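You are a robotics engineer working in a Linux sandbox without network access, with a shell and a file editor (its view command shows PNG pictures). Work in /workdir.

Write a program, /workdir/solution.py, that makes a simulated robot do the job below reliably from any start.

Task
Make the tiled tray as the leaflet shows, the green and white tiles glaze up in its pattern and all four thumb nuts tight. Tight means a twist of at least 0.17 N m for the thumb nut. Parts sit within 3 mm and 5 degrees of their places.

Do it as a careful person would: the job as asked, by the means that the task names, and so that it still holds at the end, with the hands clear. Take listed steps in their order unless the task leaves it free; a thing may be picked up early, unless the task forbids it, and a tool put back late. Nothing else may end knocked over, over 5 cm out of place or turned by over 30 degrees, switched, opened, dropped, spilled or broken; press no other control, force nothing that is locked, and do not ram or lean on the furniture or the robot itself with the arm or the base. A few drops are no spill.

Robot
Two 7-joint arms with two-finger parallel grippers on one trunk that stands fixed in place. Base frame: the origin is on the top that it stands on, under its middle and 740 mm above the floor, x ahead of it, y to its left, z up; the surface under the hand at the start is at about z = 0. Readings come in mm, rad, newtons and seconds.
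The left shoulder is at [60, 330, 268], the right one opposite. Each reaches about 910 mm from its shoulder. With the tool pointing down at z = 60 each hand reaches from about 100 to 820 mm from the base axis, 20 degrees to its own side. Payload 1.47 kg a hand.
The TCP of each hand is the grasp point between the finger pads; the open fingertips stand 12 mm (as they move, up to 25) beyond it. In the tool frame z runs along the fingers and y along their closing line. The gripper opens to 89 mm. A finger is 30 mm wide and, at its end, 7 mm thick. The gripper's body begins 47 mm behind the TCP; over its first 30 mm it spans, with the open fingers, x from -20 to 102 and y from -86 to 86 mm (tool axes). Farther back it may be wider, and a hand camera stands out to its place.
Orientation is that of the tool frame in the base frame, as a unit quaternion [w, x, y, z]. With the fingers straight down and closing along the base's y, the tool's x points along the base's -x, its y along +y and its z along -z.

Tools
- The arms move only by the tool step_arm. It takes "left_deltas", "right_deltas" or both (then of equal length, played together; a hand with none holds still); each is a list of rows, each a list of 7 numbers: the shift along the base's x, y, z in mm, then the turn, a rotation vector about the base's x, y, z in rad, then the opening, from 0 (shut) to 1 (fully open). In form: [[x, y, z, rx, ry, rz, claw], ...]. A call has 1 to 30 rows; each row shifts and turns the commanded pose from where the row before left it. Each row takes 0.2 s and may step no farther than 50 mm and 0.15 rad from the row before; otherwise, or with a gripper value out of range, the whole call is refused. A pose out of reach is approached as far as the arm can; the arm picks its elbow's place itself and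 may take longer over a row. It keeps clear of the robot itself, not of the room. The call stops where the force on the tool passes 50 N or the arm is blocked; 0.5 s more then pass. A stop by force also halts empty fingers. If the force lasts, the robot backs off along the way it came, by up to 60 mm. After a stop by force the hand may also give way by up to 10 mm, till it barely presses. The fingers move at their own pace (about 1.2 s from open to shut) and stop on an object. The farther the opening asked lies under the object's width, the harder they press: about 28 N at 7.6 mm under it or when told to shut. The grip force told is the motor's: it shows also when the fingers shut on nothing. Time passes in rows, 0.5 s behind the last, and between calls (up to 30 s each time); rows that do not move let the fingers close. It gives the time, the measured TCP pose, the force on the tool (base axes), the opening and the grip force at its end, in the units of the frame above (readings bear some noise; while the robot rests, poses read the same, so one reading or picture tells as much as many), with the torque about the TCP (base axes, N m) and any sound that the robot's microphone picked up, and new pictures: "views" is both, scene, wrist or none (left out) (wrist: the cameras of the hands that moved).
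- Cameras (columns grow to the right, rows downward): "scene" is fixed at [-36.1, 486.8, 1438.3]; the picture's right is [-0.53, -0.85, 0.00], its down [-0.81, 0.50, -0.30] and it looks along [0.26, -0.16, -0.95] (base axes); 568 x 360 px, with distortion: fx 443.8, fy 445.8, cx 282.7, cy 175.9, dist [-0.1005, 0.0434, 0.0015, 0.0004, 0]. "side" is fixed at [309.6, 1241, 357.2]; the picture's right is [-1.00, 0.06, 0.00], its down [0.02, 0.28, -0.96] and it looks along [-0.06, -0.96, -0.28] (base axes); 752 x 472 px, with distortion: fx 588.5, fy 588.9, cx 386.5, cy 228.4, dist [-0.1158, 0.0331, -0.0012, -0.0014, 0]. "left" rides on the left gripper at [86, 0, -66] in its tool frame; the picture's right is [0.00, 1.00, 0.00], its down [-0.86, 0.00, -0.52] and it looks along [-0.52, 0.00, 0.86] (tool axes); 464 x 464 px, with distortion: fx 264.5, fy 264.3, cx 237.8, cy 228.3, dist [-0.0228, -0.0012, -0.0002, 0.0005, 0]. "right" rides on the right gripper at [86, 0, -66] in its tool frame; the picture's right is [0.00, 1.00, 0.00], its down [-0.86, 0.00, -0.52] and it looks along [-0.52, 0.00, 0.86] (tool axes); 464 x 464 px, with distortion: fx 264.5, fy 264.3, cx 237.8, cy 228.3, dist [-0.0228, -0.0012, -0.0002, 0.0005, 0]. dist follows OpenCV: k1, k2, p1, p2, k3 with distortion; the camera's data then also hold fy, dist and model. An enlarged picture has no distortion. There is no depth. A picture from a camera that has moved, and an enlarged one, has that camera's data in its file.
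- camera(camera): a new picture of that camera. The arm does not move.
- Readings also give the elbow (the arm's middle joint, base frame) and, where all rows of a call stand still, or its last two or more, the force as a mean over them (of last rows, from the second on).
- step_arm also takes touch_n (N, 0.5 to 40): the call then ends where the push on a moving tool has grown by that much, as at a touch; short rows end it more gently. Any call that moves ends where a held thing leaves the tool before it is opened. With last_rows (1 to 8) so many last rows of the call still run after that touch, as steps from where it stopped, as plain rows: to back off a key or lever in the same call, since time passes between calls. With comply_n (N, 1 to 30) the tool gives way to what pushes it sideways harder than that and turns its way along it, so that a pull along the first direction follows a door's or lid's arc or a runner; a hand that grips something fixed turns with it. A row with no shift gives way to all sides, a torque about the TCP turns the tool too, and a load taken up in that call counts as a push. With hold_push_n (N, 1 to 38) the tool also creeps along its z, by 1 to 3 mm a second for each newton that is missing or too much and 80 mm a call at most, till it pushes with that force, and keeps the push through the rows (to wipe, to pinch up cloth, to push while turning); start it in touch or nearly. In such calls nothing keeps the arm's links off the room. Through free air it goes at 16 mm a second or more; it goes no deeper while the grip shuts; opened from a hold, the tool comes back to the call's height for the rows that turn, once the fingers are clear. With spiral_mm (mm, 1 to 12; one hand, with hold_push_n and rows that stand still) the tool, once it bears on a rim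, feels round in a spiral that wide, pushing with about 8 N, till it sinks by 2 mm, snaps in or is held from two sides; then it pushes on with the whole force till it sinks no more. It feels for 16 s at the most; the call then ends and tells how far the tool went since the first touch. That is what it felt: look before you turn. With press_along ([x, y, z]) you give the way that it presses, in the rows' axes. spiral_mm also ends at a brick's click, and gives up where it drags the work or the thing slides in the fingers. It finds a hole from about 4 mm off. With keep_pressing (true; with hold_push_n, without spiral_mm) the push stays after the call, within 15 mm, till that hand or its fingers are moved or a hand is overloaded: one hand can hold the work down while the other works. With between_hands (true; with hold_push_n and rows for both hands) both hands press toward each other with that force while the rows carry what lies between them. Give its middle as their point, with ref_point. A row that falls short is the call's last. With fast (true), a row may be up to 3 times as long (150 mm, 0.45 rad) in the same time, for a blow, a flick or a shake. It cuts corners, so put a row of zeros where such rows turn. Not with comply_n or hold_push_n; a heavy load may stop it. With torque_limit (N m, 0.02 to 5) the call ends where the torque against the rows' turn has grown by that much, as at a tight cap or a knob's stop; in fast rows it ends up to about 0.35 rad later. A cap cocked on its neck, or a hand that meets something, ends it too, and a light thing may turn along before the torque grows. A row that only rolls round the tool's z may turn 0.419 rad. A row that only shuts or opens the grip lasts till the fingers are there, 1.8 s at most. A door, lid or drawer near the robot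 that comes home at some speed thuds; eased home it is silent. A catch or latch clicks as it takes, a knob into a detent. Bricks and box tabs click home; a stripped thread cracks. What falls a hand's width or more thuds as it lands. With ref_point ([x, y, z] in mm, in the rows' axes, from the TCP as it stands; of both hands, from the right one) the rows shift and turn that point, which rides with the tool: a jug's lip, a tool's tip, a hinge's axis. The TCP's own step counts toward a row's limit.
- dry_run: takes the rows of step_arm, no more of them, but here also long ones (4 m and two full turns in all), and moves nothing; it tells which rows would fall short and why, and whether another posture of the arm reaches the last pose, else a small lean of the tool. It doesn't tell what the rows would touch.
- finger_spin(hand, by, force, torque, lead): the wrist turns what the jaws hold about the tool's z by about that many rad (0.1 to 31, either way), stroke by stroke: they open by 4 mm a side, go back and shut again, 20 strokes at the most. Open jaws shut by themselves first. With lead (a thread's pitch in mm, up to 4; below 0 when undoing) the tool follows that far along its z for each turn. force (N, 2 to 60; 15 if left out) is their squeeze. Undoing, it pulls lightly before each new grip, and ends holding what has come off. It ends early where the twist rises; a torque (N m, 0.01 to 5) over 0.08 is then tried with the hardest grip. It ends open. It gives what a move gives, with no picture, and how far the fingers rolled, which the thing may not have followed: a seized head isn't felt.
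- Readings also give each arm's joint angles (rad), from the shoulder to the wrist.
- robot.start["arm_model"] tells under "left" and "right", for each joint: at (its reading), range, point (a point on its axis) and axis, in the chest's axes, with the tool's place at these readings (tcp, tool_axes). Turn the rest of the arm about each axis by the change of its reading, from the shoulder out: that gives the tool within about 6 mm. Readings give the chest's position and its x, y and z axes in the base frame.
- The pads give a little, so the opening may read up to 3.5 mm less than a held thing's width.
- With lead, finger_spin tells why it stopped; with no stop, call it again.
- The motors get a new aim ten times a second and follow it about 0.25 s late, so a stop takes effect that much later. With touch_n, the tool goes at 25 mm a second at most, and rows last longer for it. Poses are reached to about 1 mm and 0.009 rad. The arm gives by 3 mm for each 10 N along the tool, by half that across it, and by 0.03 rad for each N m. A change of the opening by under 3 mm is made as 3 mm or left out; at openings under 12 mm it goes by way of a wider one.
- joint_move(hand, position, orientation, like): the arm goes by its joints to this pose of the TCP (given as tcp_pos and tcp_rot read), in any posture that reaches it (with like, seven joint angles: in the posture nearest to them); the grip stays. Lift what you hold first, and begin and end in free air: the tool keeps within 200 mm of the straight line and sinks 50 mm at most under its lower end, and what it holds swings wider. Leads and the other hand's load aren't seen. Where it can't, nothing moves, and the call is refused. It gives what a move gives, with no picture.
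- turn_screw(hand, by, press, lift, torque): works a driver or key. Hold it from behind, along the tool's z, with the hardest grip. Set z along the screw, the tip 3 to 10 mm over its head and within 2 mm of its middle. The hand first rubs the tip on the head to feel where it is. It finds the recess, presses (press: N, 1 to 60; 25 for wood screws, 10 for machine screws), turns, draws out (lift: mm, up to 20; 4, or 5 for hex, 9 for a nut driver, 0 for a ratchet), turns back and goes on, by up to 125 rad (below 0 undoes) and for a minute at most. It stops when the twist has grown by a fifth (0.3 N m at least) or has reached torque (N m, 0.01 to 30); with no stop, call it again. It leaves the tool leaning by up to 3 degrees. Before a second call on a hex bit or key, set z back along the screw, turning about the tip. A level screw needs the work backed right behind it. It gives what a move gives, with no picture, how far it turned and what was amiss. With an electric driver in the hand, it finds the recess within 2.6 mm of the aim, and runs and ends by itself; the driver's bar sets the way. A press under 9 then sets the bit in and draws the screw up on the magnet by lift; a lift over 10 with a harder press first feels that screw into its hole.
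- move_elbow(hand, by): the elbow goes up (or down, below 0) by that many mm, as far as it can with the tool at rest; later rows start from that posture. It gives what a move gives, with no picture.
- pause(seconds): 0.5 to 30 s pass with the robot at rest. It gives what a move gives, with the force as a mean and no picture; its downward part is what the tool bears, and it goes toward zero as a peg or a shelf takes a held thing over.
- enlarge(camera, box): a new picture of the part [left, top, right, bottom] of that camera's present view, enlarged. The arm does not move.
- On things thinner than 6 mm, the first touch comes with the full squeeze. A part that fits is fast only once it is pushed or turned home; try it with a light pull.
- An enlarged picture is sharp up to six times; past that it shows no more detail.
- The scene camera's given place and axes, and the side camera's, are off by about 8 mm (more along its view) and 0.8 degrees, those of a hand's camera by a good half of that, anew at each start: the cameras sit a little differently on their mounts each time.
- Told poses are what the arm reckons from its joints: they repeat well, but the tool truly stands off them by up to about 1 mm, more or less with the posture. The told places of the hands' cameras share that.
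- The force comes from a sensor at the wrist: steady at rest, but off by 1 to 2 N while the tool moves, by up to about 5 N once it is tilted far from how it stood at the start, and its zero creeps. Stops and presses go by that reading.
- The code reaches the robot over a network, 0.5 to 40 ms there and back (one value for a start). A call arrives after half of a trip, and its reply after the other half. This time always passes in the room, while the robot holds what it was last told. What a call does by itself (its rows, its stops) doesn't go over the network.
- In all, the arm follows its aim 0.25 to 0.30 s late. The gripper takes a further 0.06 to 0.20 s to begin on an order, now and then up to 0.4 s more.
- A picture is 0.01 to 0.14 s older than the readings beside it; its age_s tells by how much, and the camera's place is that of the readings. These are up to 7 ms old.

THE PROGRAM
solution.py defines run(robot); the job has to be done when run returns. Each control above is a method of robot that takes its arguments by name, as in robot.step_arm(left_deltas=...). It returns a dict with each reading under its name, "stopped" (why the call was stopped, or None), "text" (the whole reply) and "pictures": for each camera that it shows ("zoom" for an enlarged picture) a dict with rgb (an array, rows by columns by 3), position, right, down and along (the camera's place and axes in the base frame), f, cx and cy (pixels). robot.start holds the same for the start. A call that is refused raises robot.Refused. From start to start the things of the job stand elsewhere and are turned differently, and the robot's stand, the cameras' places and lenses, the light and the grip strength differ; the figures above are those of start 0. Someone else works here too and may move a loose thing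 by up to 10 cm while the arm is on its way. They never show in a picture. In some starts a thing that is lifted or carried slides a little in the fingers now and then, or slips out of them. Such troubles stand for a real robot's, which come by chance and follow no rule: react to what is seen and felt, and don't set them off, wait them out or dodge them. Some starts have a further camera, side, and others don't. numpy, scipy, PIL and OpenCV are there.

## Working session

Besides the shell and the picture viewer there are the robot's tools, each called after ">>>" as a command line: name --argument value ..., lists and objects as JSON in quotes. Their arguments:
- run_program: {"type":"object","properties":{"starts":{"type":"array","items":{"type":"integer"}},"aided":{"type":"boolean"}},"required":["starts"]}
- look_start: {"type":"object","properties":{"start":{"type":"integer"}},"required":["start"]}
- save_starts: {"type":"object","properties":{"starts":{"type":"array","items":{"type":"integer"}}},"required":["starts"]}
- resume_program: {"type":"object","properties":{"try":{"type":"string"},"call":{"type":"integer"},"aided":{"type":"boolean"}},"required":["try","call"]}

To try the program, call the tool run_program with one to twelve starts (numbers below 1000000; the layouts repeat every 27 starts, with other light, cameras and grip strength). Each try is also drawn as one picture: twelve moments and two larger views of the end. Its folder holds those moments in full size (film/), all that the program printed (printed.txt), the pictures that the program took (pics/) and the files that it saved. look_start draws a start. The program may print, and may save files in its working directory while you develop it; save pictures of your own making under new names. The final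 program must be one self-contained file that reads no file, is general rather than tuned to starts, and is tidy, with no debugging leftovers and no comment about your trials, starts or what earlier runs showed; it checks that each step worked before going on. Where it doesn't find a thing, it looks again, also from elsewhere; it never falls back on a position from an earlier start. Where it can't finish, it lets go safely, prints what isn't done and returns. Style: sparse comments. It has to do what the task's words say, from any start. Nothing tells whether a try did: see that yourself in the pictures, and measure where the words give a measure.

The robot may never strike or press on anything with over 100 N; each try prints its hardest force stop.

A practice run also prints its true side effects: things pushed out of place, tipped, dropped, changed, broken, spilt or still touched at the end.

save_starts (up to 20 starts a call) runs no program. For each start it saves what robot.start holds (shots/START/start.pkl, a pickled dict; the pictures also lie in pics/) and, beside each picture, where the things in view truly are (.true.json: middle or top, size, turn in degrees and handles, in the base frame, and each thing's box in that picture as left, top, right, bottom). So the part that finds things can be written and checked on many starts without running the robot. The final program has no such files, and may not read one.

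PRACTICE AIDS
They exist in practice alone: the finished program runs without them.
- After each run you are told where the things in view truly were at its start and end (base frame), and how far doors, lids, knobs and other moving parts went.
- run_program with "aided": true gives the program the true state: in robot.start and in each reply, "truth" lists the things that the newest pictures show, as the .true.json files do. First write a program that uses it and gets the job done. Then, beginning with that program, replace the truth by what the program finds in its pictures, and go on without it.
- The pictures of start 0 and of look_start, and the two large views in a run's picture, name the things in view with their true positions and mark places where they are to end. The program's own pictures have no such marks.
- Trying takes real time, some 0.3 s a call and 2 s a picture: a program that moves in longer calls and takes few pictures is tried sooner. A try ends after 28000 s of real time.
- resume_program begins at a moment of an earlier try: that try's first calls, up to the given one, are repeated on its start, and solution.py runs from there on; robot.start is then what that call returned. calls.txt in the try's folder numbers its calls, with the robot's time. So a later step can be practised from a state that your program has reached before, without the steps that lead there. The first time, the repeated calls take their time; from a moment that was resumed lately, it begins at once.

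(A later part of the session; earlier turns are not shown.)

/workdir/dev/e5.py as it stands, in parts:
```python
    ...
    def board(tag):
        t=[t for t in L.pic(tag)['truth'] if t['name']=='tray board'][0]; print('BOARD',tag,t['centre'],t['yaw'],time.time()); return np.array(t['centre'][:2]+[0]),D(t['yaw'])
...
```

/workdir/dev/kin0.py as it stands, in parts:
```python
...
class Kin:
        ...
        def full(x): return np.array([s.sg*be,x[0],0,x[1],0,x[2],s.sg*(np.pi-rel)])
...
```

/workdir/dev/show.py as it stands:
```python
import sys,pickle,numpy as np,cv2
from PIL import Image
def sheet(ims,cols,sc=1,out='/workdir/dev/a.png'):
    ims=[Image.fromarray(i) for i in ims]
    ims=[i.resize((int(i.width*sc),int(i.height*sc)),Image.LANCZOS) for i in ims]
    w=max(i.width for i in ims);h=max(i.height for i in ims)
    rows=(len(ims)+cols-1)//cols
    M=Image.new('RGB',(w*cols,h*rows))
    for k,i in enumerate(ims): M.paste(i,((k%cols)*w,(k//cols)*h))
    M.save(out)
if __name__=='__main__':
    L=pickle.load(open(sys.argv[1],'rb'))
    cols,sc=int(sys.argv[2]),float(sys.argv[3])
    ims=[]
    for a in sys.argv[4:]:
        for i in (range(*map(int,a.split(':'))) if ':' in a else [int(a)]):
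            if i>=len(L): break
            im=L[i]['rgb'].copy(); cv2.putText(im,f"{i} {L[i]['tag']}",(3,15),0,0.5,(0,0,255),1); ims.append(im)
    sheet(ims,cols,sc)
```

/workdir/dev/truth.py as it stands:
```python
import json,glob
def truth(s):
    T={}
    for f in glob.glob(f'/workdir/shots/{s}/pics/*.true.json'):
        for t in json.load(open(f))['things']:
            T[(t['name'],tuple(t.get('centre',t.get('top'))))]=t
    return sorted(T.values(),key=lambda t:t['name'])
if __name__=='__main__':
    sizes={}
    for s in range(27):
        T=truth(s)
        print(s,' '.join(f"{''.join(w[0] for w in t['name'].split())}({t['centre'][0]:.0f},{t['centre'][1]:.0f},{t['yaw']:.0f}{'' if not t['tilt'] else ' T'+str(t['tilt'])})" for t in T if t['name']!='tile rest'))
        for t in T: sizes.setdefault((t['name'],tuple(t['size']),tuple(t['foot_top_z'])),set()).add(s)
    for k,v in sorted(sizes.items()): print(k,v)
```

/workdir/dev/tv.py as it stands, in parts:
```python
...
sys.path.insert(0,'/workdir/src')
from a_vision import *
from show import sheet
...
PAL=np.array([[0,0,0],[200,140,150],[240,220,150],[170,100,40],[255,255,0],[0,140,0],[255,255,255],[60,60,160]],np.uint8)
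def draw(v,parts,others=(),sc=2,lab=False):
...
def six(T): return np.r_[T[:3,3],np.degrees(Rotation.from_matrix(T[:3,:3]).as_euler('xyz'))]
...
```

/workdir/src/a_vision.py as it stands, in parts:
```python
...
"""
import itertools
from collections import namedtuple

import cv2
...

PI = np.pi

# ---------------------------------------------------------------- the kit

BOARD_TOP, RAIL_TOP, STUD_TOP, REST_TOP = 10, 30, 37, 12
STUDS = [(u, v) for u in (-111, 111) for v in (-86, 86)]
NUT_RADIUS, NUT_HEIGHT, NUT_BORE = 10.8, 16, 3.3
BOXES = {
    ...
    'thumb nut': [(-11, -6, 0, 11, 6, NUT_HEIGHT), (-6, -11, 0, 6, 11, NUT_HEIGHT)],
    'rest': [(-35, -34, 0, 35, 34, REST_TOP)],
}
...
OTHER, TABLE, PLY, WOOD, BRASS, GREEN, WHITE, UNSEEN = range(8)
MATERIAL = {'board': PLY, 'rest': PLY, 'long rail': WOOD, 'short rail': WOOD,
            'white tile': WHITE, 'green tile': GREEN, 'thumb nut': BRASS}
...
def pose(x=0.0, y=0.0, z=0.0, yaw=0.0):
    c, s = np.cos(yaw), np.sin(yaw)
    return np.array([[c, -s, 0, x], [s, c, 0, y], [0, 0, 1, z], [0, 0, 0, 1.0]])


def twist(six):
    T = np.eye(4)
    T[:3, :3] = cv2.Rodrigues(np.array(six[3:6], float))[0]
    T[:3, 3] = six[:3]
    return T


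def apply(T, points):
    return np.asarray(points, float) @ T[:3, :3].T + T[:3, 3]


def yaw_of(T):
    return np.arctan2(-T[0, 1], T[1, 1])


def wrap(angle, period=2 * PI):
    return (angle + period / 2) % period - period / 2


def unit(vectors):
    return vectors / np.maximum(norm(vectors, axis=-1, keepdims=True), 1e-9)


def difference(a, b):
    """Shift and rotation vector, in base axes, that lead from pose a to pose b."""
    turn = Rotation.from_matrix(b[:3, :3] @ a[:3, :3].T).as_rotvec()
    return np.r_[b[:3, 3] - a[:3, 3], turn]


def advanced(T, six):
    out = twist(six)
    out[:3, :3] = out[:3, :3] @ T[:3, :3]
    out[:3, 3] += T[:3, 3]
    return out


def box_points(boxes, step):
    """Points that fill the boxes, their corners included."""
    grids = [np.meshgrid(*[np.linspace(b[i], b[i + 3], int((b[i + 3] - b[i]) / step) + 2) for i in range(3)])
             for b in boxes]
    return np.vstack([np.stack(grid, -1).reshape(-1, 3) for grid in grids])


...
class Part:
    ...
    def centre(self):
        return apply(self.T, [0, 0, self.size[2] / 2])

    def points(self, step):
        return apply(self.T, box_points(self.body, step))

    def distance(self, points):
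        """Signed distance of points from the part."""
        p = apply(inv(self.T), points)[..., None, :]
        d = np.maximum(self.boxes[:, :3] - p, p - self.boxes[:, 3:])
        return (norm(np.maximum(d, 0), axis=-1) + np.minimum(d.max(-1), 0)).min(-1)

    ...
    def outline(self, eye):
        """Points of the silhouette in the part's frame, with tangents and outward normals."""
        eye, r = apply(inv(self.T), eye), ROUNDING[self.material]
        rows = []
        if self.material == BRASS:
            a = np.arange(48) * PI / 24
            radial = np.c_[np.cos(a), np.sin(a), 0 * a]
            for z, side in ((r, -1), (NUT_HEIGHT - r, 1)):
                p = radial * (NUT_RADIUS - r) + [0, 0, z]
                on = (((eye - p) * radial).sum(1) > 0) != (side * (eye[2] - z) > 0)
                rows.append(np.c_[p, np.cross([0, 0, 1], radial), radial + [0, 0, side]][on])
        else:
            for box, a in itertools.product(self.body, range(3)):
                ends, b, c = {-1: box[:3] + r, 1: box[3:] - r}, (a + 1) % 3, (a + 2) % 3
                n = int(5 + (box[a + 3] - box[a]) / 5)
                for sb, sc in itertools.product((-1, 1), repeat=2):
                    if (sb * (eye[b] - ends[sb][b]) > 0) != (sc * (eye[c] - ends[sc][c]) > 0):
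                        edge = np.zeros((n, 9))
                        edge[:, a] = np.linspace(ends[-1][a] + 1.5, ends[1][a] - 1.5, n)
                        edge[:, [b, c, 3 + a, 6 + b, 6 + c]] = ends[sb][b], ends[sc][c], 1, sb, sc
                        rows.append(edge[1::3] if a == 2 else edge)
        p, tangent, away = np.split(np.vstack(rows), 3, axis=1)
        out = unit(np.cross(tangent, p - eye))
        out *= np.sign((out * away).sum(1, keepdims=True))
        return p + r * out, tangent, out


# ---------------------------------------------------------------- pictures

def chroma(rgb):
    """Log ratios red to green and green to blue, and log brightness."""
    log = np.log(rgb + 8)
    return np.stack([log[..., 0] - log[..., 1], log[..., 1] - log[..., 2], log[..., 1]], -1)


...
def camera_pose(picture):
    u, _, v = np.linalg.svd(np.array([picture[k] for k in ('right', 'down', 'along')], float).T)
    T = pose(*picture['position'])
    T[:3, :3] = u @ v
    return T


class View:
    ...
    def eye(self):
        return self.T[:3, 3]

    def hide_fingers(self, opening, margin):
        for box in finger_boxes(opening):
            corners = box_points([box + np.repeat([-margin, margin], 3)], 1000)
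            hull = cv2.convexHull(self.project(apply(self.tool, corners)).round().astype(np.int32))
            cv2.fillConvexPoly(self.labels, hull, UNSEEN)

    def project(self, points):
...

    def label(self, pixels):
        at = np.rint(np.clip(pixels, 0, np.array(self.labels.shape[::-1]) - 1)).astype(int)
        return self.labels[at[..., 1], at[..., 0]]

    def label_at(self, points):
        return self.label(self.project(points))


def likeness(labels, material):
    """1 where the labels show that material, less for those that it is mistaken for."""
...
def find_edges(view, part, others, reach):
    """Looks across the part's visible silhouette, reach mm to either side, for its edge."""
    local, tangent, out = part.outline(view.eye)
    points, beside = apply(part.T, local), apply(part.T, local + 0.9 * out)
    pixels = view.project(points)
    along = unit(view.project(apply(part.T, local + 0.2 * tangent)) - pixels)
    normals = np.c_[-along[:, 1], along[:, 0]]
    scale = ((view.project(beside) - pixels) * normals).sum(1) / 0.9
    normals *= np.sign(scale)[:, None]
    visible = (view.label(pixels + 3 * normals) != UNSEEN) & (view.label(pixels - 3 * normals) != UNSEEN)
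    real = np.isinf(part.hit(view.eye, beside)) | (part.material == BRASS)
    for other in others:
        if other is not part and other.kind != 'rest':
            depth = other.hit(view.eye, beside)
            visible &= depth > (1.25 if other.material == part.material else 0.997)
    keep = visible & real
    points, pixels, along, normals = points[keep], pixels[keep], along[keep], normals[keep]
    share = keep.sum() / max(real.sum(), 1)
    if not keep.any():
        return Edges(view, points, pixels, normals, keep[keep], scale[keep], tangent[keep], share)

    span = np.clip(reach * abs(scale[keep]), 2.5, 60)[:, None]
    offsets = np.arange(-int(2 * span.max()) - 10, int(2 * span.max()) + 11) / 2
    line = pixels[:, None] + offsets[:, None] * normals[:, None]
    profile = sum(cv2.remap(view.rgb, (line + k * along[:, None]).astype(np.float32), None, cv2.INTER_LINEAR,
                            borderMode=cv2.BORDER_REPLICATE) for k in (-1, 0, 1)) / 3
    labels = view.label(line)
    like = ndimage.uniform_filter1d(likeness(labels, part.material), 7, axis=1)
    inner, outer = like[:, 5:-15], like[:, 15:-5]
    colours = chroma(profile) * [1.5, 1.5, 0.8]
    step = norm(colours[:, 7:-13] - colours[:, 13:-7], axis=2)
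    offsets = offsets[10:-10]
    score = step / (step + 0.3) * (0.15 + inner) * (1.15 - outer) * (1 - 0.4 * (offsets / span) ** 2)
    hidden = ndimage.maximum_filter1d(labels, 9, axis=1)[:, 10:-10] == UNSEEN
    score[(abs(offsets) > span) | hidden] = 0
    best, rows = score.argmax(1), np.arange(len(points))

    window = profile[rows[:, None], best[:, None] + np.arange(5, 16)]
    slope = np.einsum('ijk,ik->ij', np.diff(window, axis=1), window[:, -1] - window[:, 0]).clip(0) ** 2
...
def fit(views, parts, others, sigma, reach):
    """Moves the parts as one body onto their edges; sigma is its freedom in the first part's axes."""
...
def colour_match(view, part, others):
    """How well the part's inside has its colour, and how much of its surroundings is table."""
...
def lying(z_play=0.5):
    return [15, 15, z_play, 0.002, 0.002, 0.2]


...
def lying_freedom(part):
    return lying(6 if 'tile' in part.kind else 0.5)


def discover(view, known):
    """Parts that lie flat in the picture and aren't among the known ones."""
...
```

View /workdir/dev/a.png

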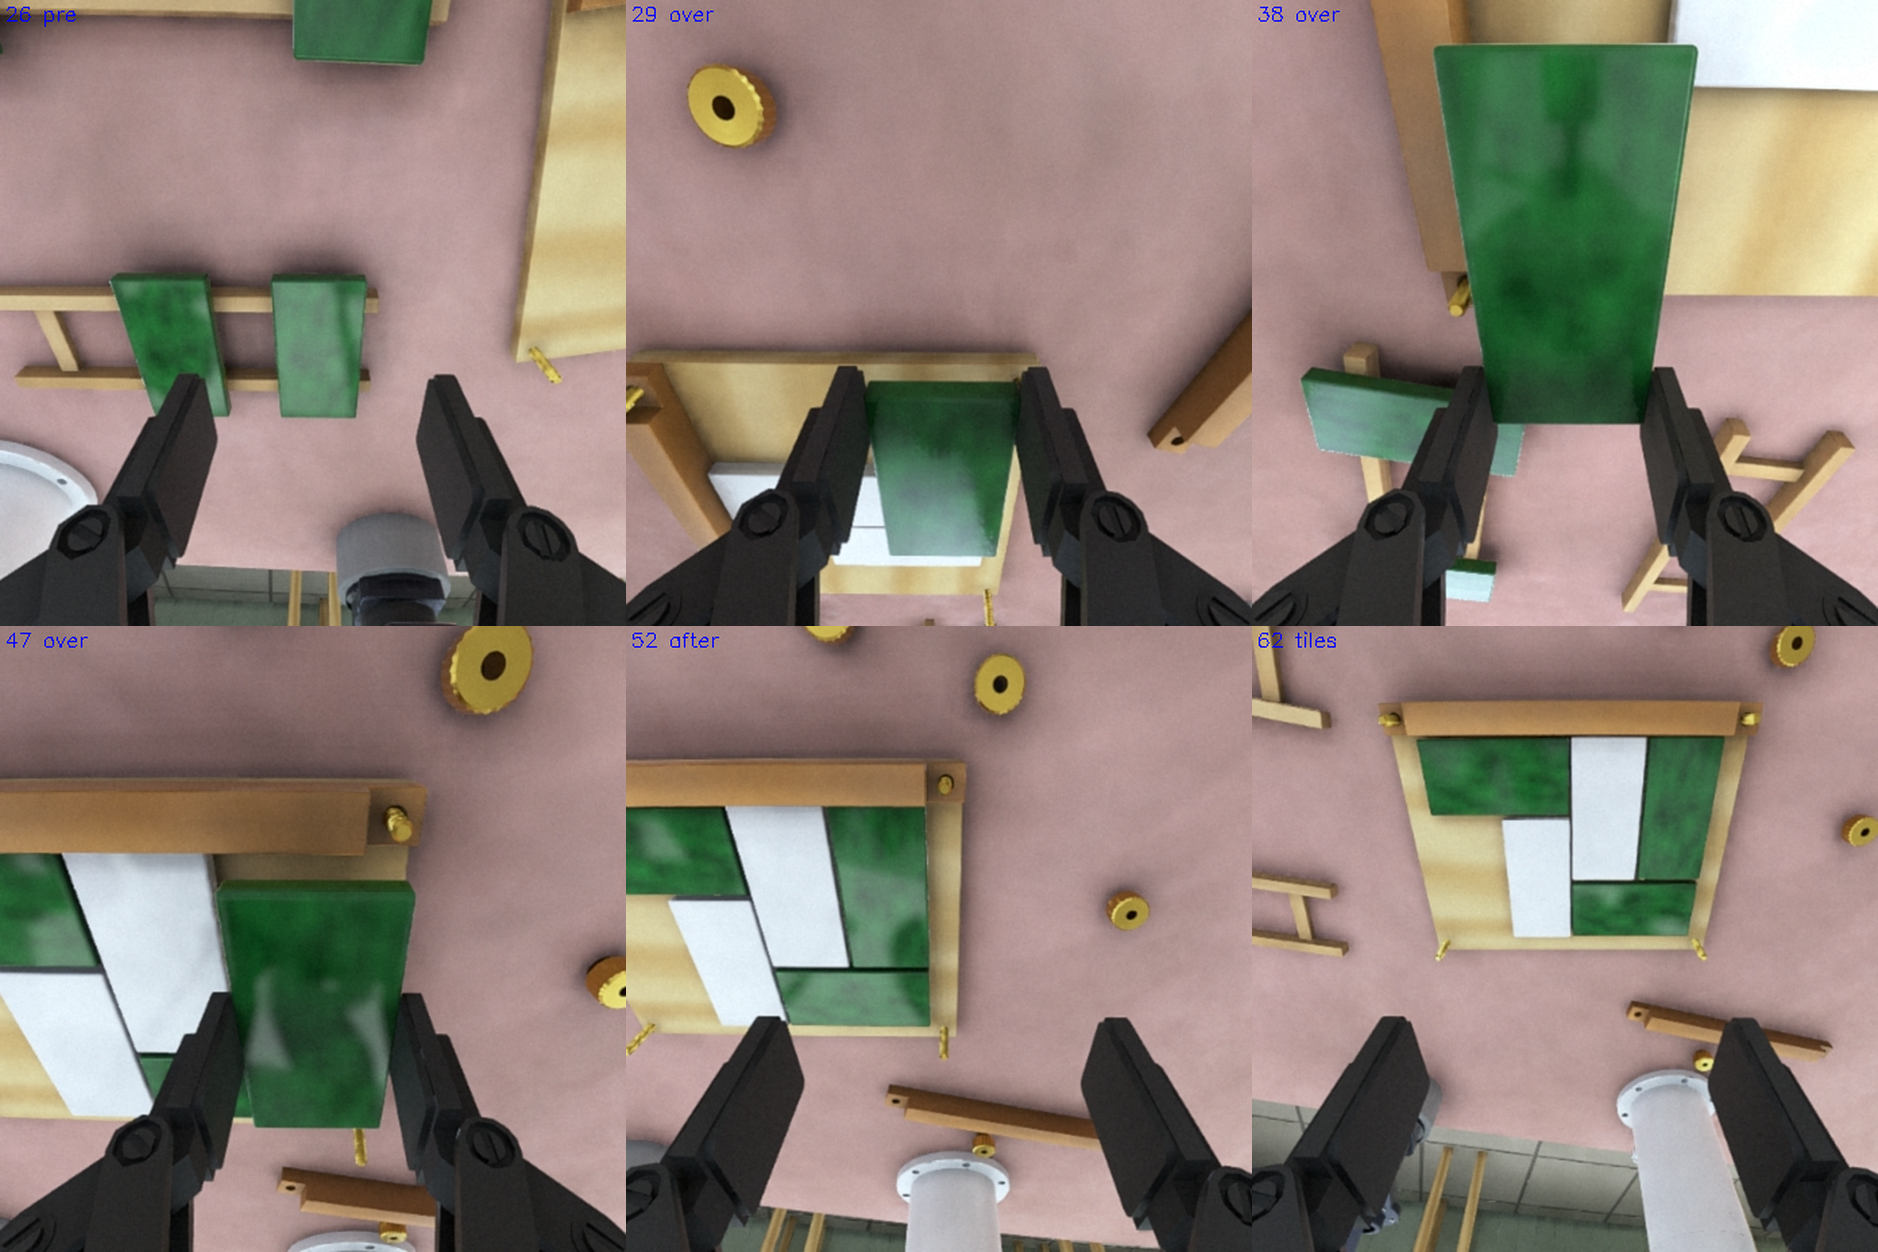

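```bash
cd /workdir && python3 - <<'E'
import re
s=open('src/a_vision.py').read()
s=s.replace("NUT_RADIUS, NUT_HEIGHT, NUT_BORE = 10.8, 16, 3.3","NUT_RADIUS, NUT_HEIGHT, NUT_BORE = 10.8, 16, 3.1")
s=s.replace('''    local, tangent, out = part.outline(view.eye)
    points, beside''','''    local, tangent, out = part.outline(view.eye)
    rim = len(local)
    if part.material == BRASS and reach < 4 and norm(part.centre - view.eye) < 230:
        local, tangent, out = (np.vstack(pair) for pair in zip((local, tangent, out), bore_outline()))
    points, beside''')
s=s.replace('''    span = np.clip(reach * abs(scale[keep]), 2.5, 60)[:, None]
''','''    bore = np.flatnonzero(keep) >= rim
    span = np.clip(reach * abs(scale[keep]), 2.5, 60)[:, None]
''')
s=s.replace('''    like = ndimage.uniform_filter1d(likeness(labels, part.material), 7, axis=1)
    inner, outer = like[:, 5:-15], like[:, 15:-5]
    colours = chroma(profile) * [1.5, 1.5, 0.8]
''','''    like = likeness(labels, part.material)
    like[bore] = profile[bore, :, 1] > 0.55 * profile[bore, :, 1].max(1, keepdims=True)
    like = ndimage.uniform_filter1d(like, 7, axis=1)
    inner, outer = like[:, 5:-15], like[:, 15:-5]
    colours = chroma(profile) * [1.5, 1.5, 0.8]
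    if part.material == GREEN:  # as dark as the joints between tiles, so only its hue tells it from them
        profile = colours = profile @ [[-0.0125], [0.025], [-0.0125]]
''')
s=s.replace('''# ---------------------------------------------------------------- pictures
''','''def bore_outline():
    return RING[::2] * NUT_BORE + [0, 0, NUT_HEIGHT], np.cross([0, 0, 1], RING[::2]), -RING[::2]


# ---------------------------------------------------------------- pictures
''')
s=s.replace('''            a = np.arange(48) * PI / 24
            radial = np.c_[np.cos(a), np.sin(a), 0 * a]
''','').replace("radial","RING")
s=s.replace("PI = np.pi\n","PI = np.pi\nRING = np.array([[np.cos(a), np.sin(a), 0] for a in np.arange(48) * PI / 24])\n")
open('src/a_vision.py','w').write(s)
E
cd dev && cat > t3.py <<'E'
from tv import *
ims=[]
for s in (6,12,19,22,13,16):
    L=pickle.load(open(f'../runs/011_start{s}/log.pkl','rb'))
    def mv(i):
        v=View(L[i],L[i]['E']);v.tool=L[i]['tool'];v.hide_fingers(L[i]['opening'],1);return v
    v=mv(4); n=min([p for p in discover(v,[]) if p.kind=='thumb nut'],key=lambda p:norm(p.centre-v.eye))
    v5=mv(5);n.T=pose(*n.T[:3,3],yaw_of(v5.tool));f=fit([v,v5],[n],[],lying(2),3);print(s,'two',np.array(f),six(inv(v5.tool)@n.T),n.T[2,3])
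    for i in (6,7,8):
        w=mv(i);G=inv(v5.tool)@n.T;m=Part(n.kind,w.tool@G);f=fit([w],[m],[],[3,1,.05,.002,.002,.002],3);print('   ',L[i]['tag'],np.array(f),six(inv(w.tool)@m.T),end=' ')
        if i==8: ims.append(draw(w,[m],sc=4)[880:1400,680:1240])
        f=fit([w],[m],[],[3,1,2,.002,.1,.002],3);print(np.array(f),six(inv(w.tool)@m.T))
sheet(ims,3)
L=pickle.load(open('../runs/008_start13/log.pkl','rb'));print(L[79]['rgb'].shape)
E
python3 t3.py
```

```text
6 two [0.71 1.   0.14] [  -0.25    0.16   31.22 -179.99    0.17  178.33] 0.08283990147931025
    held [0.68 0.72 0.14] [  -0.37    1.46   31.22 -180.      0.18  178.33] [0.68 0.72 1.56] [  -0.77    1.48   31.48 -179.99    0.91  178.33]
    far [0.67 0.72 0.14] [   0.08    1.12   31.22 -180.      0.18  178.33] [0.67 0.72 1.56] [   0.34    1.16   30.89 -180.      0.59  178.33]
    over [0.68 0.71 0.14] [   0.03    1.29   31.22 -180.      0.18  178.33] [0.68 0.71 1.57] [   0.32    1.34   30.88 -180.      0.48  178.33]
12 two [1.   0.54 0.93] [ -94.5   127.19   31.89  179.77    0.1  -173.86] 0.1109133087374324
    held [0.6  0.21 0.9 ] [ -96.25  126.47   31.89  179.77    0.1  -173.86] [0.6  0.23 1.15] [ -96.26  126.52   32.1   179.76    1.26 -173.86]
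    far [0.25 0.21 1.38] [ -96.22  126.79   31.89  179.77    0.1  -173.86] [0.   0.19 1.51] [ -96.72  126.9    30.19  179.77   -0.87 -173.86]
    over [0.   0.31 2.94] [ -94.89  127.31   31.89  179.77    0.1  -173.86] [0.12 0.33 1.57] [ -93.65  127.77   30.57  179.77   -0.83 -173.86]
19 two [0.68 1.   0.15] [  -0.09   -0.1    30.56  179.95    0.12 -177.88] 0.34349946166777395
    held [0.68 0.74 0.15] [   0.3    -0.58   30.56  179.95    0.13 -177.88] [0.68 0.75 1.72] [  -0.93   -0.61   31.4   179.95    1.38 -177.88]
    far [0.68 0.75 0.14] [   0.59   -0.5    30.56  179.95    0.12 -177.88] [0.68 0.75 1.71] [   0.34   -0.51   30.73  179.95    0.32 -177.88]
    over [0.67 0.74 0.15] [   0.66   -0.65   30.56  179.95    0.12 -177.88] [0.67 0.74 1.72] [   0.31   -0.67   30.78  179.95    0.55 -177.88]
22 two [0.84 1.   0.12] [   0.12   -0.12   31.65  179.84    0.04 -173.72] -0.5475039815442345
    held [0.67 0.75 0.13] [   0.01   -0.67   31.65  179.84    0.04 -173.72] [0.67 0.76 1.45] [  -1.66   -0.72   32.8   179.84    1.72 -173.73]
    far [0.67 0.72 0.13] [   0.56   -0.73   31.65  179.84    0.04 -173.72] [0.67 0.75 1.59] [   0.32   -0.75   31.82  179.84    0.32 -173.72]
    over [0.67 0.74 0.13] [   0.52   -0.61   31.65  179.84    0.04 -173.72] [0.67 0.75 1.57] [   0.37   -0.63   31.75  179.84    0.21 -173.72]
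13 two [0.8  1.   0.12] [   0.42    0.26   32.16 -179.94   -0.08 -174.13] -0.6604322391298969
    held [0.68 0.74 0.13] [   0.47    1.05   32.16 -179.94   -0.07 -174.13] [0.68 0.74 1.38] [  -1.16    1.04   33.27 -179.94    1.93 -174.13]
    far [0.68 0.74 0.13] [   0.17    0.81   32.16 -179.95   -0.07 -174.13] [0.68 0.74 1.57] [   0.89    0.82   31.43 -179.95    0.31 -174.13]
    over [0.68 0.74 0.13] [   0.53    0.63   32.16 -179.95   -0.07 -174.13] [0.68 0.74 1.57] [   1.2     0.63   31.47 -179.95    0.36 -174.13]
16 two [0.8  1.   0.14] [  -0.49    0.02   31.93  179.75   -0.   -173.03] -0.731965125523324
    held [0.67 0.74 0.14] [  -0.71   -0.56   31.93  179.75    0.   -173.03] [0.67 0.74 1.62] [  -0.81   -0.59   31.92  179.75    0.74 -173.03]
    far [0.67 0.74 0.15] [  -1.18   -0.5    31.93  179.75    0.01 -173.03] [0.67 0.72 1.65] [  -0.94   -0.54   31.62  179.75    0.83 -173.03]
    over [0.69 0.74 0.14] [  -0.79   -0.61   31.93  179.75    0.   -173.03] [0.69 0.74 1.54] [  -0.37   -0.63   31.49  179.75    0.51 -173.03]
(464, 464, 3)
```

View /workdir/dev/a.png

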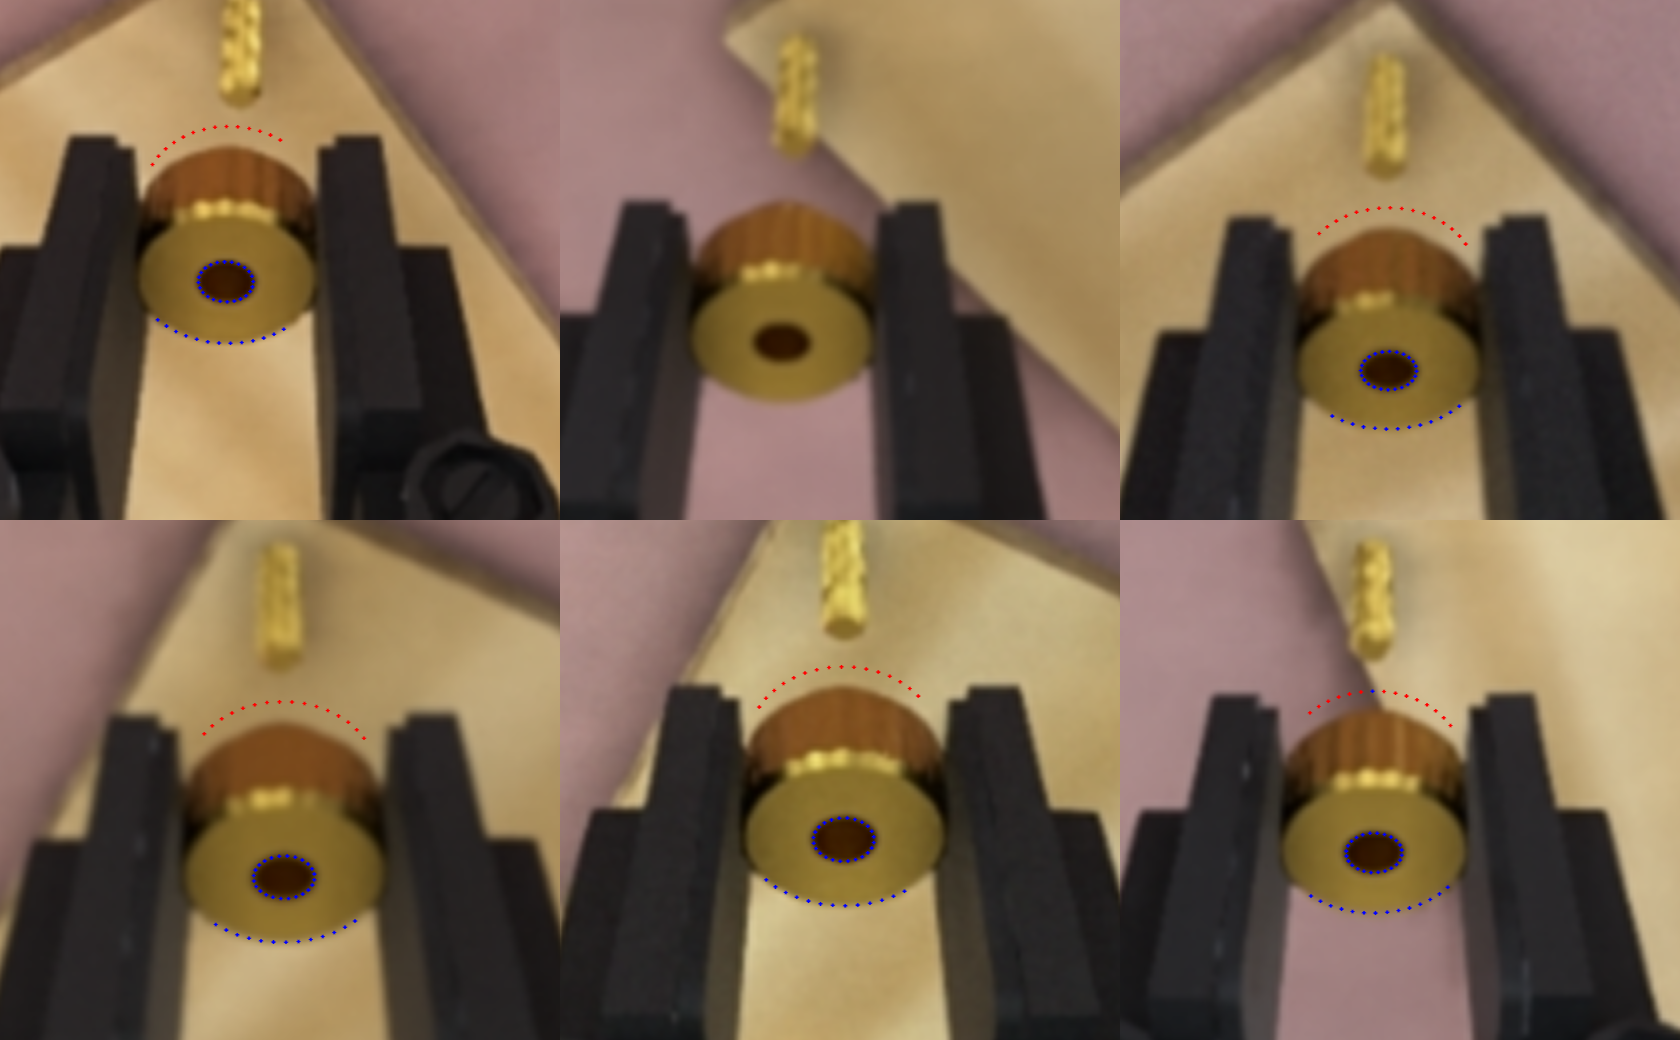

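```bash
cd /workdir && python3 - <<'E'
s=open('src/a_vision.py').read()
s=s.replace("NUT_RADIUS, NUT_HEIGHT, NUT_BORE = 10.8, 16, 3.1","NUT_RADIUS, NUT_HEIGHT, NUT_COLLAR, NUT_BORE = 10.8, 16, 4, 3.1")
s=s.replace("for z, side in ((r, -1), (NUT_HEIGHT - r, 1)):","for z, side in ((NUT_COLLAR + r, -1), (NUT_HEIGHT - r, 1)):")
s=s.replace("import itertools\n","import itertools\nimport time\n")
open('src/a_vision.py','w').write(s)
E
cd dev && sed -i "s/v=View(L\[i\],L\[i\]\['E'\]);v.tool=L\[i\]\['tool'\];v.hide_fingers(L\[i\]\['opening'\],1);return v/return mk(L[i],L[i]['E'])/" t3.py && python3 t3.py
```

```text
6 two [0.94 1.   0.14] [ -0.    -0.    31.39 179.99   0.02 178.24] 0.10074622332794742
    held [1.   0.71 0.13] [  0.02   1.23  31.39 179.99   0.02 178.24] [1.   0.71 0.9 ] [ -0.37   1.24  31.63 179.99   0.75 178.24]
    far [1.   0.71 0.13] [  0.02   1.21  31.39 179.99   0.02 178.24] [1.   0.71 0.9 ] [ -0.21   1.24  31.45 179.99   0.9  178.24]
    over [1.   0.71 0.13] [  0.02   1.2   31.39 179.99   0.02 178.24] [1.   0.71 0.9 ] [ -0.16   1.23  31.42 179.99   0.82 178.24]
12 two [0.93 1.   0.14] [  0.55  -0.23  31.55 179.83   0.08 179.88] 0.038909437653786946
    held [1.   0.74 0.13] [  0.52  -0.18  31.55 179.83   0.08 179.88] [1.   0.74 0.94] [  0.14  -0.2   31.86 179.83   0.3  179.88]
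    far [1.   0.74 0.13] [  0.57  -0.16  31.55 179.83   0.08 179.88] [1.   0.74 0.97] [  0.39  -0.17  31.7  179.84   0.14 179.88]
    over [1.   0.74 0.13] [  0.57  -0.17  31.55 179.83   0.08 179.88] [1.   0.74 0.97] [  0.35  -0.18  31.74 179.83   0.16 179.88]
19 two [0.94 1.   0.14] [  -0.13   -0.32   30.85 -179.9     0.16 -179.95] 0.34307981958845646
    held [1.   0.71 0.14] [   0.11   -0.71   30.85 -179.9     0.16 -179.95] [1.   0.72 0.98] [  -0.41   -0.72   31.14 -179.9     1.15 -179.95]
    far [1.   0.71 0.14] [   0.26   -0.73   30.85 -179.9     0.16 -179.95] [1.   0.72 1.04] [  -0.19   -0.74   31.14 -179.9     0.72 -179.95]
    over [1.   0.71 0.14] [   0.24   -0.72   30.85 -179.9     0.16 -179.95] [1.   0.71 1.06] [  -0.17   -0.72   31.09 -179.9     0.8  -179.95]
22 two [0.99 1.   0.11] [  0.17   0.01  31.68 179.87  -0.03 173.08] -0.554181300320959
    held [1.   0.75 0.12] [  0.08  -0.54  31.68 179.87  -0.02 173.08] [1.   0.74 0.84] [  0.35  -0.53  31.35 179.87   0.45 173.08]
    far [1.   0.75 0.12] [  0.12  -0.54  31.68 179.87  -0.02 173.08] [1.   0.74 0.86] [  0.33  -0.55  31.43 179.87   0.33 173.08]
    over [1.   0.75 0.12] [  0.11  -0.53  31.68 179.87  -0.02 173.08] [1.   0.75 0.83] [  0.32  -0.54  31.43 179.87   0.35 173.08]
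13 two [1.   1.   0.12] [  0.75  -0.08  32.05 179.96  -0.18 174.77] -0.6670286176723647
    held [1.   0.72 0.12] [  0.72   0.71  32.05 179.95  -0.18 174.77] [1.   0.71 0.8 ] [  0.91   0.74  31.73 179.95   0.58 174.77]
    far [1.   0.72 0.12] [  0.75   0.69  32.05 179.95  -0.18 174.77] [1.   0.71 0.8 ] [  1.18   0.72  31.54 179.95   0.38 174.77]
    over [1.   0.72 0.12] [  0.75   0.7   32.05 179.95  -0.18 174.77] [1.   0.71 0.8 ] [  1.15   0.73  31.56 179.95   0.4  174.77]
16 two [0.99 1.   0.13] [ -0.42  -0.    31.66 179.82  -0.09 173.84] -0.7330782037622459
    held [1.   0.72 0.13] [ -0.62  -0.6   31.65 179.82  -0.08 173.84] [1.   0.72 0.92] [ -0.35  -0.59  31.3  179.82   0.48 173.83]
    far [1.   0.72 0.13] [ -0.61  -0.58  31.65 179.83  -0.08 173.84] [1.   0.72 0.94] [  0.01  -0.57  30.98 179.83   0.51 173.83]
    over [0.97 0.72 0.13] [ -0.59  -0.58  31.65 179.83  -0.08 173.84] [1.   0.72 0.94] [  0.04  -0.57  30.98 179.83   0.43 173.83]
(464, 464, 3)
```

```bash
cd /workdir && cat > src/b_arm.py <<'E'


# ---------------------------------------------------------------- one arm

UPPER_ARM, FOREARM, WRIST_OFFSET, HAND_LENGTH, FULL_GAP = 297.7, 351.2, 76, 247, 88.8
DOWN = np.diag([-1.0, 1, -1, 1])


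class Mishap(Exception):
    """Something went wrong that another attempt may put right."""


def tool_pose(x, y, z, yaw):
    """Fingers straight down, with the camera on the side opposite to yaw."""
    return pose(x, y, z, yaw) @ DOWN


def raised(T, height):
    return pose(z=height) @ T


def tilt_of(T):
    return np.arccos(min(abs(T[2, 2]), 1))


class Arm:
    def __init__(self, robot, name):
        self.robot, self.name, self.reply = robot, name, robot.start
        model = robot.start['arm_model'][name]
        self.shoulder = np.add(model['point'][0], robot.start['chest position'])
        self.sense = np.sign(model['axis'][0][2])
        self.T, self.gap = self.measured(), FULL_GAP
        self.mount = inv(self.T) @ camera_pose(robot.start['pictures'][name])
        self.error, self.calibrated, self.table = np.eye(4), False, None
        self.load, self.grasp = None, None

    def reading(self, key):
        return np.array(self.reply[f'{self.name}_{key}'], float)

    def measured(self):
        T = pose(*self.reading('tcp_pos'))
        T[:3, :3] = Rotation.from_quat(np.roll(self.reading('tcp_rot'), -1)).as_matrix()
        return T

    def polar(self, T):
        """Radius and bearing from the shoulder, height, roll of the wrist, and lean about the tool's x and y."""
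        x, y = T[:2, 3] - self.shoulder[:2]
        bearing = np.arctan2(y, x)
        return np.array([np.hypot(x, y), bearing, T[2, 3], wrap(yaw_of(T) - bearing - PI),
                         -np.arcsin(T[2, 1]), np.arctan2(T[2, 0], -T[2, 2])])

    def from_polar(self, radius, bearing, z, roll, lean_x=0.0, lean_y=0.0):
        x, y = self.shoulder[:2] + radius * np.array([np.cos(bearing), np.sin(bearing)])
        return tool_pose(x, y, z, bearing + roll + PI) @ twist([0, 0, 0, lean_x, 0, 0]) @ twist([0, 0, 0, 0, lean_y, 0])

    def present_polar(self):
        polar, joint = self.polar(self.T), -self.sense * self.reading('joint angles')[6]
        polar[3] = joint + wrap(polar[3] - joint)
        return polar

    def joints(self, T):
        """Shoulder, elbow and wrist for that pose of the tool, with the elbow up."""
        flange = T[:3, 3] - HAND_LENGTH * T[:3, 2]
        outward = unit((flange - self.shoulder) * [1, 1, 0])
        wrist = flange - WRIST_OFFSET * unit(outward - outward @ T[:3, 2] * T[:3, 2])
        span = max(norm(wrist - self.shoulder), 1)
        rise = (np.arcsin((wrist[2] - self.shoulder[2]) / span)
                + np.arccos(np.clip((UPPER_ARM ** 2 + span ** 2 - FOREARM ** 2) / (2 * UPPER_ARM * span), -1, 1)))
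        elbow = self.shoulder + UPPER_ARM * (np.cos(rise) * outward + [0, 0, np.sin(rise)])
        return self.shoulder, elbow, wrist

    def skeleton(self, T):
        joints = [*self.joints(T), *apply(T, [[0, 0, -HAND_LENGTH], [0, 0, -40], [60, 0, -70]])]
        return np.vstack([np.linspace(a, b, 5) for a, b in zip(joints, joints[1:])])

    def follow(self, poses, gaps=None, **options):
        """Runs a row for each pose; False if the touch or twist that was asked for ended the move."""
        gaps = gaps or [self.gap] * len(poses)
        for first in range(0, len(poses), 30):
            way = [self.T, *poses[first:first + 30]]
            rows = [[*difference(a, b).tolist(), min(float(gap) / FULL_GAP, 1.0)]
                    for a, b, gap in zip(way, way[1:], gaps[first:])]
            self.reply = self.robot.step_arm(**{f'{self.name}_deltas': rows}, **options)
            stop, real = self.reply['stopped'] or '', self.measured()
            self.T, self.gap = way[-1], gaps[-1]
            if "row's line" in stop and 'touch_n' in options:
                line = difference(way[0], way[-1])
                share = difference(way[0], real)[:3] @ line[:3] / max(line[:3] @ line[:3], 1e-6)
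                self.T = advanced(way[0], line * np.clip(share, 0, 1))
                return False
            miss = norm(difference(self.T, real) * [1, 1, 1, 100, 100, 100])
            short = any(key.startswith(f'{self.name} hand o') for key in self.reply)
            if stop or short or (miss > 3 and norm(self.reading('contact_force')) < 1.5):
                self.T = real
            if 'left the tool' in stop:
                raise Mishap('the part slipped out of the fingers')
            if (stop and not options) or (not stop and miss > 10):
                raise Mishap(f'the {self.name} hand did not get to its aim')
            if stop:
                return False
        return True

    def line(self, target, step=25.0, turn=0.14, **options):
        six = difference(self.T, target)
        count = int(max(norm(six[:3]) / step, norm(six[3:]) / turn)) + 1
        return self.follow([advanced(self.T, six * (i + 1) / count) for i in range(count)], **options)

    def touch(self, target, beyond, step, force=2.0):
        """Goes along the fingers to the target and beyond till it touches; gives how far it stayed short."""
        end = target @ pose(z=beyond)
        for _ in range(2):
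            self.line(end, step, touch_n=force)
            short = -(inv(target) @ self.measured())[2, 3]
            if short < 2:
                break
        return short

    def grip(self, gap):
        if gap != self.gap:
            self.follow([self.T], [gap])
        return self.reading('opening')

    def holds(self):
        return self.load is not None and self.reading('opening') > self.gap + 3 and self.reading('grasp_force') > 4

    def raise_elbow(self):
        self.reply = self.robot.move_elbow(hand=self.name, by=200)

    def spin(self, angle, torque):
        """Turns a nut on by one stroke; True once it takes that torque."""
        self.reply = self.robot.finger_spin(hand=self.name, by=angle, lead=1.0, torque=torque)
        self.T, self.gap = self.measured(), float(self.reading('opening'))
        return 'torque asked for' in (self.reply['stopped'] or '')

    def view_of(self, picture):
        view = View(picture, self.error, self.table)
        self.table, view.tool, view.load = view.table, view.told @ inv(self.mount), self.load
        view.hide_fingers(self.reading('opening'), 1.5 if self.calibrated else 8)
        if self.load:
            self.load.T = view.tool @ self.grasp
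        return view

    def look(self):
        time.sleep(0.3)  # the arm lags its aim, and a picture is a little old
        return self.view_of(self.robot.camera(camera=self.name)['pictures'][self.name])
E
cat > src/c_bench.py <<'E'


# ---------------------------------------------------------------- what is known of the table

VOXEL, CELL, HEADROOM = 20, 10, 275
CORNER = np.array([-400, -1100, 30])


class Bench:
    """The parts, the table's top as last seen, and the space that the cameras have seen to be empty."""

    def __init__(self):
        self.voxels = np.mgrid[-400:1201:VOXEL, -1100:1101:VOXEL, 30:311:VOXEL].transpose(1, 2, 3, 0)
        self.cells = np.mgrid[-400:1201:CELL, -1100:1101:CELL, 8:9].transpose(1, 2, 3, 0)[:, :, 0]
        self.empty = np.zeros(self.voxels.shape[:3], bool)
        self.depth = np.zeros(self.voxels.shape[:3])
        self.seen = np.full(self.cells.shape[:2], UNSEEN, np.uint8)
        self.top = np.zeros(self.cells.shape[:2], bool)
        self.board, self.placed, self.loose, self.rests = None, {}, [], []

    @property
    def tray(self):
        return [self.board, *self.placed.values()] if self.board else []

    @property
    def parts(self):
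        return self.tray + self.loose + self.rests

    def lying(self, kind):
        return [p for p in self.loose if p.kind == kind]

    def chart(self, view, margin=8):
        """Enters what the view shows; space is empty where the table or a known part shows behind it."""
        clear = cv2.morphologyEx((view.labels == TABLE).astype(np.uint8), cv2.MORPH_OPEN, np.ones((5, 5)))
        labels, steep = view.label_at(self.cells), norm((self.cells - view.eye)[..., :2], axis=-1) < 1.2 * view.eye[2]
        np.copyto(self.seen, labels, where=steep & (labels != UNSEEN))
        regions, _ = ndimage.label(ndimage.binary_opening(self.seen == TABLE, np.ones((4, 4))))
        large = (np.bincount(regions.ravel()) > 250)[regions] & (regions > 0)
        if large.any():
            hull = cv2.convexHull(np.argwhere(large | self.top)[:, ::-1].astype(np.int32))
            self.top = cv2.fillConvexPoly(np.zeros_like(self.seen), hull, 1) > 0

        for part in self.parts:
            corners = apply(part.T, box_points(part.boxes + np.array([-1, -1, 0, 1, 1, 0]) * margin, 1000))
            cv2.fillConvexPoly(clear, cv2.convexHull(view.project(corners).round().astype(np.int32)), 1)
        clear = cv2.morphologyEx(clear, cv2.MORPH_CLOSE, np.ones((11, 11))) * (view.labels != UNSEEN)
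        self.empty |= view.label(view.project(self.voxels), clear) > 0
        empty = (self.empty | (self.voxels[..., 2] > HEADROOM)) & self.top[::2, ::2, None]
        self.depth = VOXEL * np.where(empty, 0.5 - ndimage.distance_transform_edt(empty),
                                      ndimage.distance_transform_edt(~empty) - 0.5)

    def hazard(self, points):
        """How deep the points go into space that isn't known to be empty; below zero if they stay out."""
        return ndimage.map_coordinates(self.depth, ((points - CORNER) / VOXEL).T, order=1, mode='nearest').max()

    def bare(self, points):
        at = np.clip(np.rint((points[:, :2] - CORNER[:2]) / CELL), 0, np.array(self.seen.shape) - 1).astype(int)
        return np.mean((self.seen == TABLE)[at[:, 0], at[:, 1]] & self.top[at[:, 0], at[:, 1]])

    def refresh(self, view):
        """Brings the loose parts up to date; gives those that the view has shown clearly."""
        sure = []
        for part in list(self.loose):
            if view.label_at(part.centre) == UNSEEN or norm(part.centre[:2] - view.eye[:2]) > 1.1 * view.eye[2]:
                continue
            others = [p for p in self.parts if p is not part]
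            trial = Part(part.kind, part.T)
            result = fit([view], [trial], others, lying_freedom(part), 6)
            if result.support > 0.7 and result.spread < 2 and colour_match(view, trial, others)[0] > 0.7:
                part.T = trial.T
                sure.append(part)
            elif result.share > 0.5 and colour_match(view, part, others)[0] < 0.35:
                self.loose.remove(part)
        for part in discover(view, self.tray + sure):
            self.loose = [p for p in self.loose if p in sure or p.distance(part.points(10)).min() > 0] + [part]
            sure.append(part)
            if 'tile' in part.kind and part.T[2, 3] > REST_TOP / 2 and clearance(part.centre[None], self.tray) > 15:
                self.rests.append(Part('rest', pose(*part.T[:2, 3], 0, yaw_of(part.T))))
        return sure

    def track(self, views):
        """Measures the board with its rails anew; False if the views don't show enough of them."""
        frame = [p for p in self.tray if p.material in (PLY, WOOD)]
        others = [p for p in self.parts if p not in frame]
        for reach in (3, 12):
            trial = [Part(p.kind, p.T) for p in frame]
            result = fit(views, trial, others, lying(2), reach)
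            if result.support > 0.72 and result.spread < 1:
                self.move_tray(pose(*trial[0].T[:3, 3], yaw_of(trial[0].T)))
                return True
        return False

    def move_tray(self, T):
        motion = T @ inv(self.board.T)
        for part in self.tray:
            part.T = motion @ part.T

    def leads(self, kind):
        """For each cell, how much it promises a part of that kind that isn't known yet."""
        promise = (8 * likeness(self.seen, MATERIAL[kind]) + 0.3 * (self.seen != TABLE)) * self.top
        for part in self.parts:
            promise[self.top] *= part.distance(self.cells[self.top]) > 20
        return promise


def clearance(points, parts):
    middle = points.mean(0)
    radius = norm(points - middle, axis=1).max() + 60
    return min([p.distance(points).min() for p in parts if norm(p.centre - middle) < radius + norm(p.size) / 2] + [60])
E
python3 - <<'E'
s=open('/workdir/src/a_vision.py').read()
s=s.replace('''    def label(self, pixels):
        at = np.rint(np.clip(pixels, 0, np.array(self.labels.shape[::-1]) - 1)).astype(int)
        return self.labels[at[..., 1], at[..., 0]]
''','''    def label(self, pixels, image=None):
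        at = np.rint(np.clip(pixels, 0, np.array(self.labels.shape[::-1]) - 1)).astype(int)
        return (self.labels if image is None else image)[at[..., 1], at[..., 0]]
''')
s=s.replace("'rest': [(-35, -34, 0, 35, 34, REST_TOP)]","'rest': [(-35, -36, 0, 35, 36, REST_TOP)]")
open('/workdir/src/a_vision.py','w').write(s)
E
cat > dev/build.sh <<'E'
#!/bin/bash
cd /workdir; cat src/[a-z]_*.py > dev/sol.py; python3 -m py_compile dev/sol.py || exit 1
if [ "$1" = final ]; then cp dev/sol.py solution.py; else cat dev/sol.py dev/wrap.py "$@" > solution.py; fi; python3 -m py_compile solution.py
E
chmod +x dev/build.sh; touch dev/wrap.py; dev/build.sh; sed -i 's/^from a_vision import/from sol import/' dev/tv.py
cd dev; cat > t4.py <<'E'
from tv import *
from truth import truth
ims=[]
for s in range(27):
    S=pickle.load(open(f'../shots/{s}/start.pkl','rb')); b=Bench(); t=time.time()
    b.chart(View(S['pictures']['scene']))
    im=PAL[b.seen].copy(); im[~b.top]//=2
    bd=[t for t in truth(s) if t['name']=='tray board'][0]['centre']
    score=ndimage.gaussian_filter(((b.seen==PLY)&b.top)*1.,5); g=b.cells.reshape(-1,3)[score.argmax()]
    print(s,g[:2]-bd[:2],round(time.time()-t,2))
    ims.append(np.ascontiguousarray(im[::-1,::-1][20:140,10:-10]))
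sheet(ims,5,1.9)
E
python3 t4.py
```

```text
0 [ 0. -6.] 0.08
1 [20.  9.] 0.08
2 [66.  4.] 0.07
3 [27.  1.] 0.08
4 [ 15. -17.] 0.07
5 [  7. -53.] 0.07
6 [ 3. -9.] 0.08
7 [76.  6.] 0.08
8 [ -8. -17.] 0.08
9 [32. -1.] 0.08
10 [  5. -30.] 0.08
11 [-15. -10.] 0.08
12 [ 9. -5.] 0.08
13 [-7.  3.] 0.07
14 [ 2. -5.] 0.07
15 [10.  1.] 0.07
16 [4. 7.] 0.07
17 [ 5. 18.] 0.08
18 [9. 8.] 0.08
19 [-1. 12.] 0.07
20 [11. -4.] 0.06
21 [-3. -7.] 0.06
22 [16.  3.] 0.07
23 [ 36. -38.] 0.07
24 [10.  3.] 0.08
25 [ 24. -13.] 0.08
26 [ -3. -15.] 0.08
```

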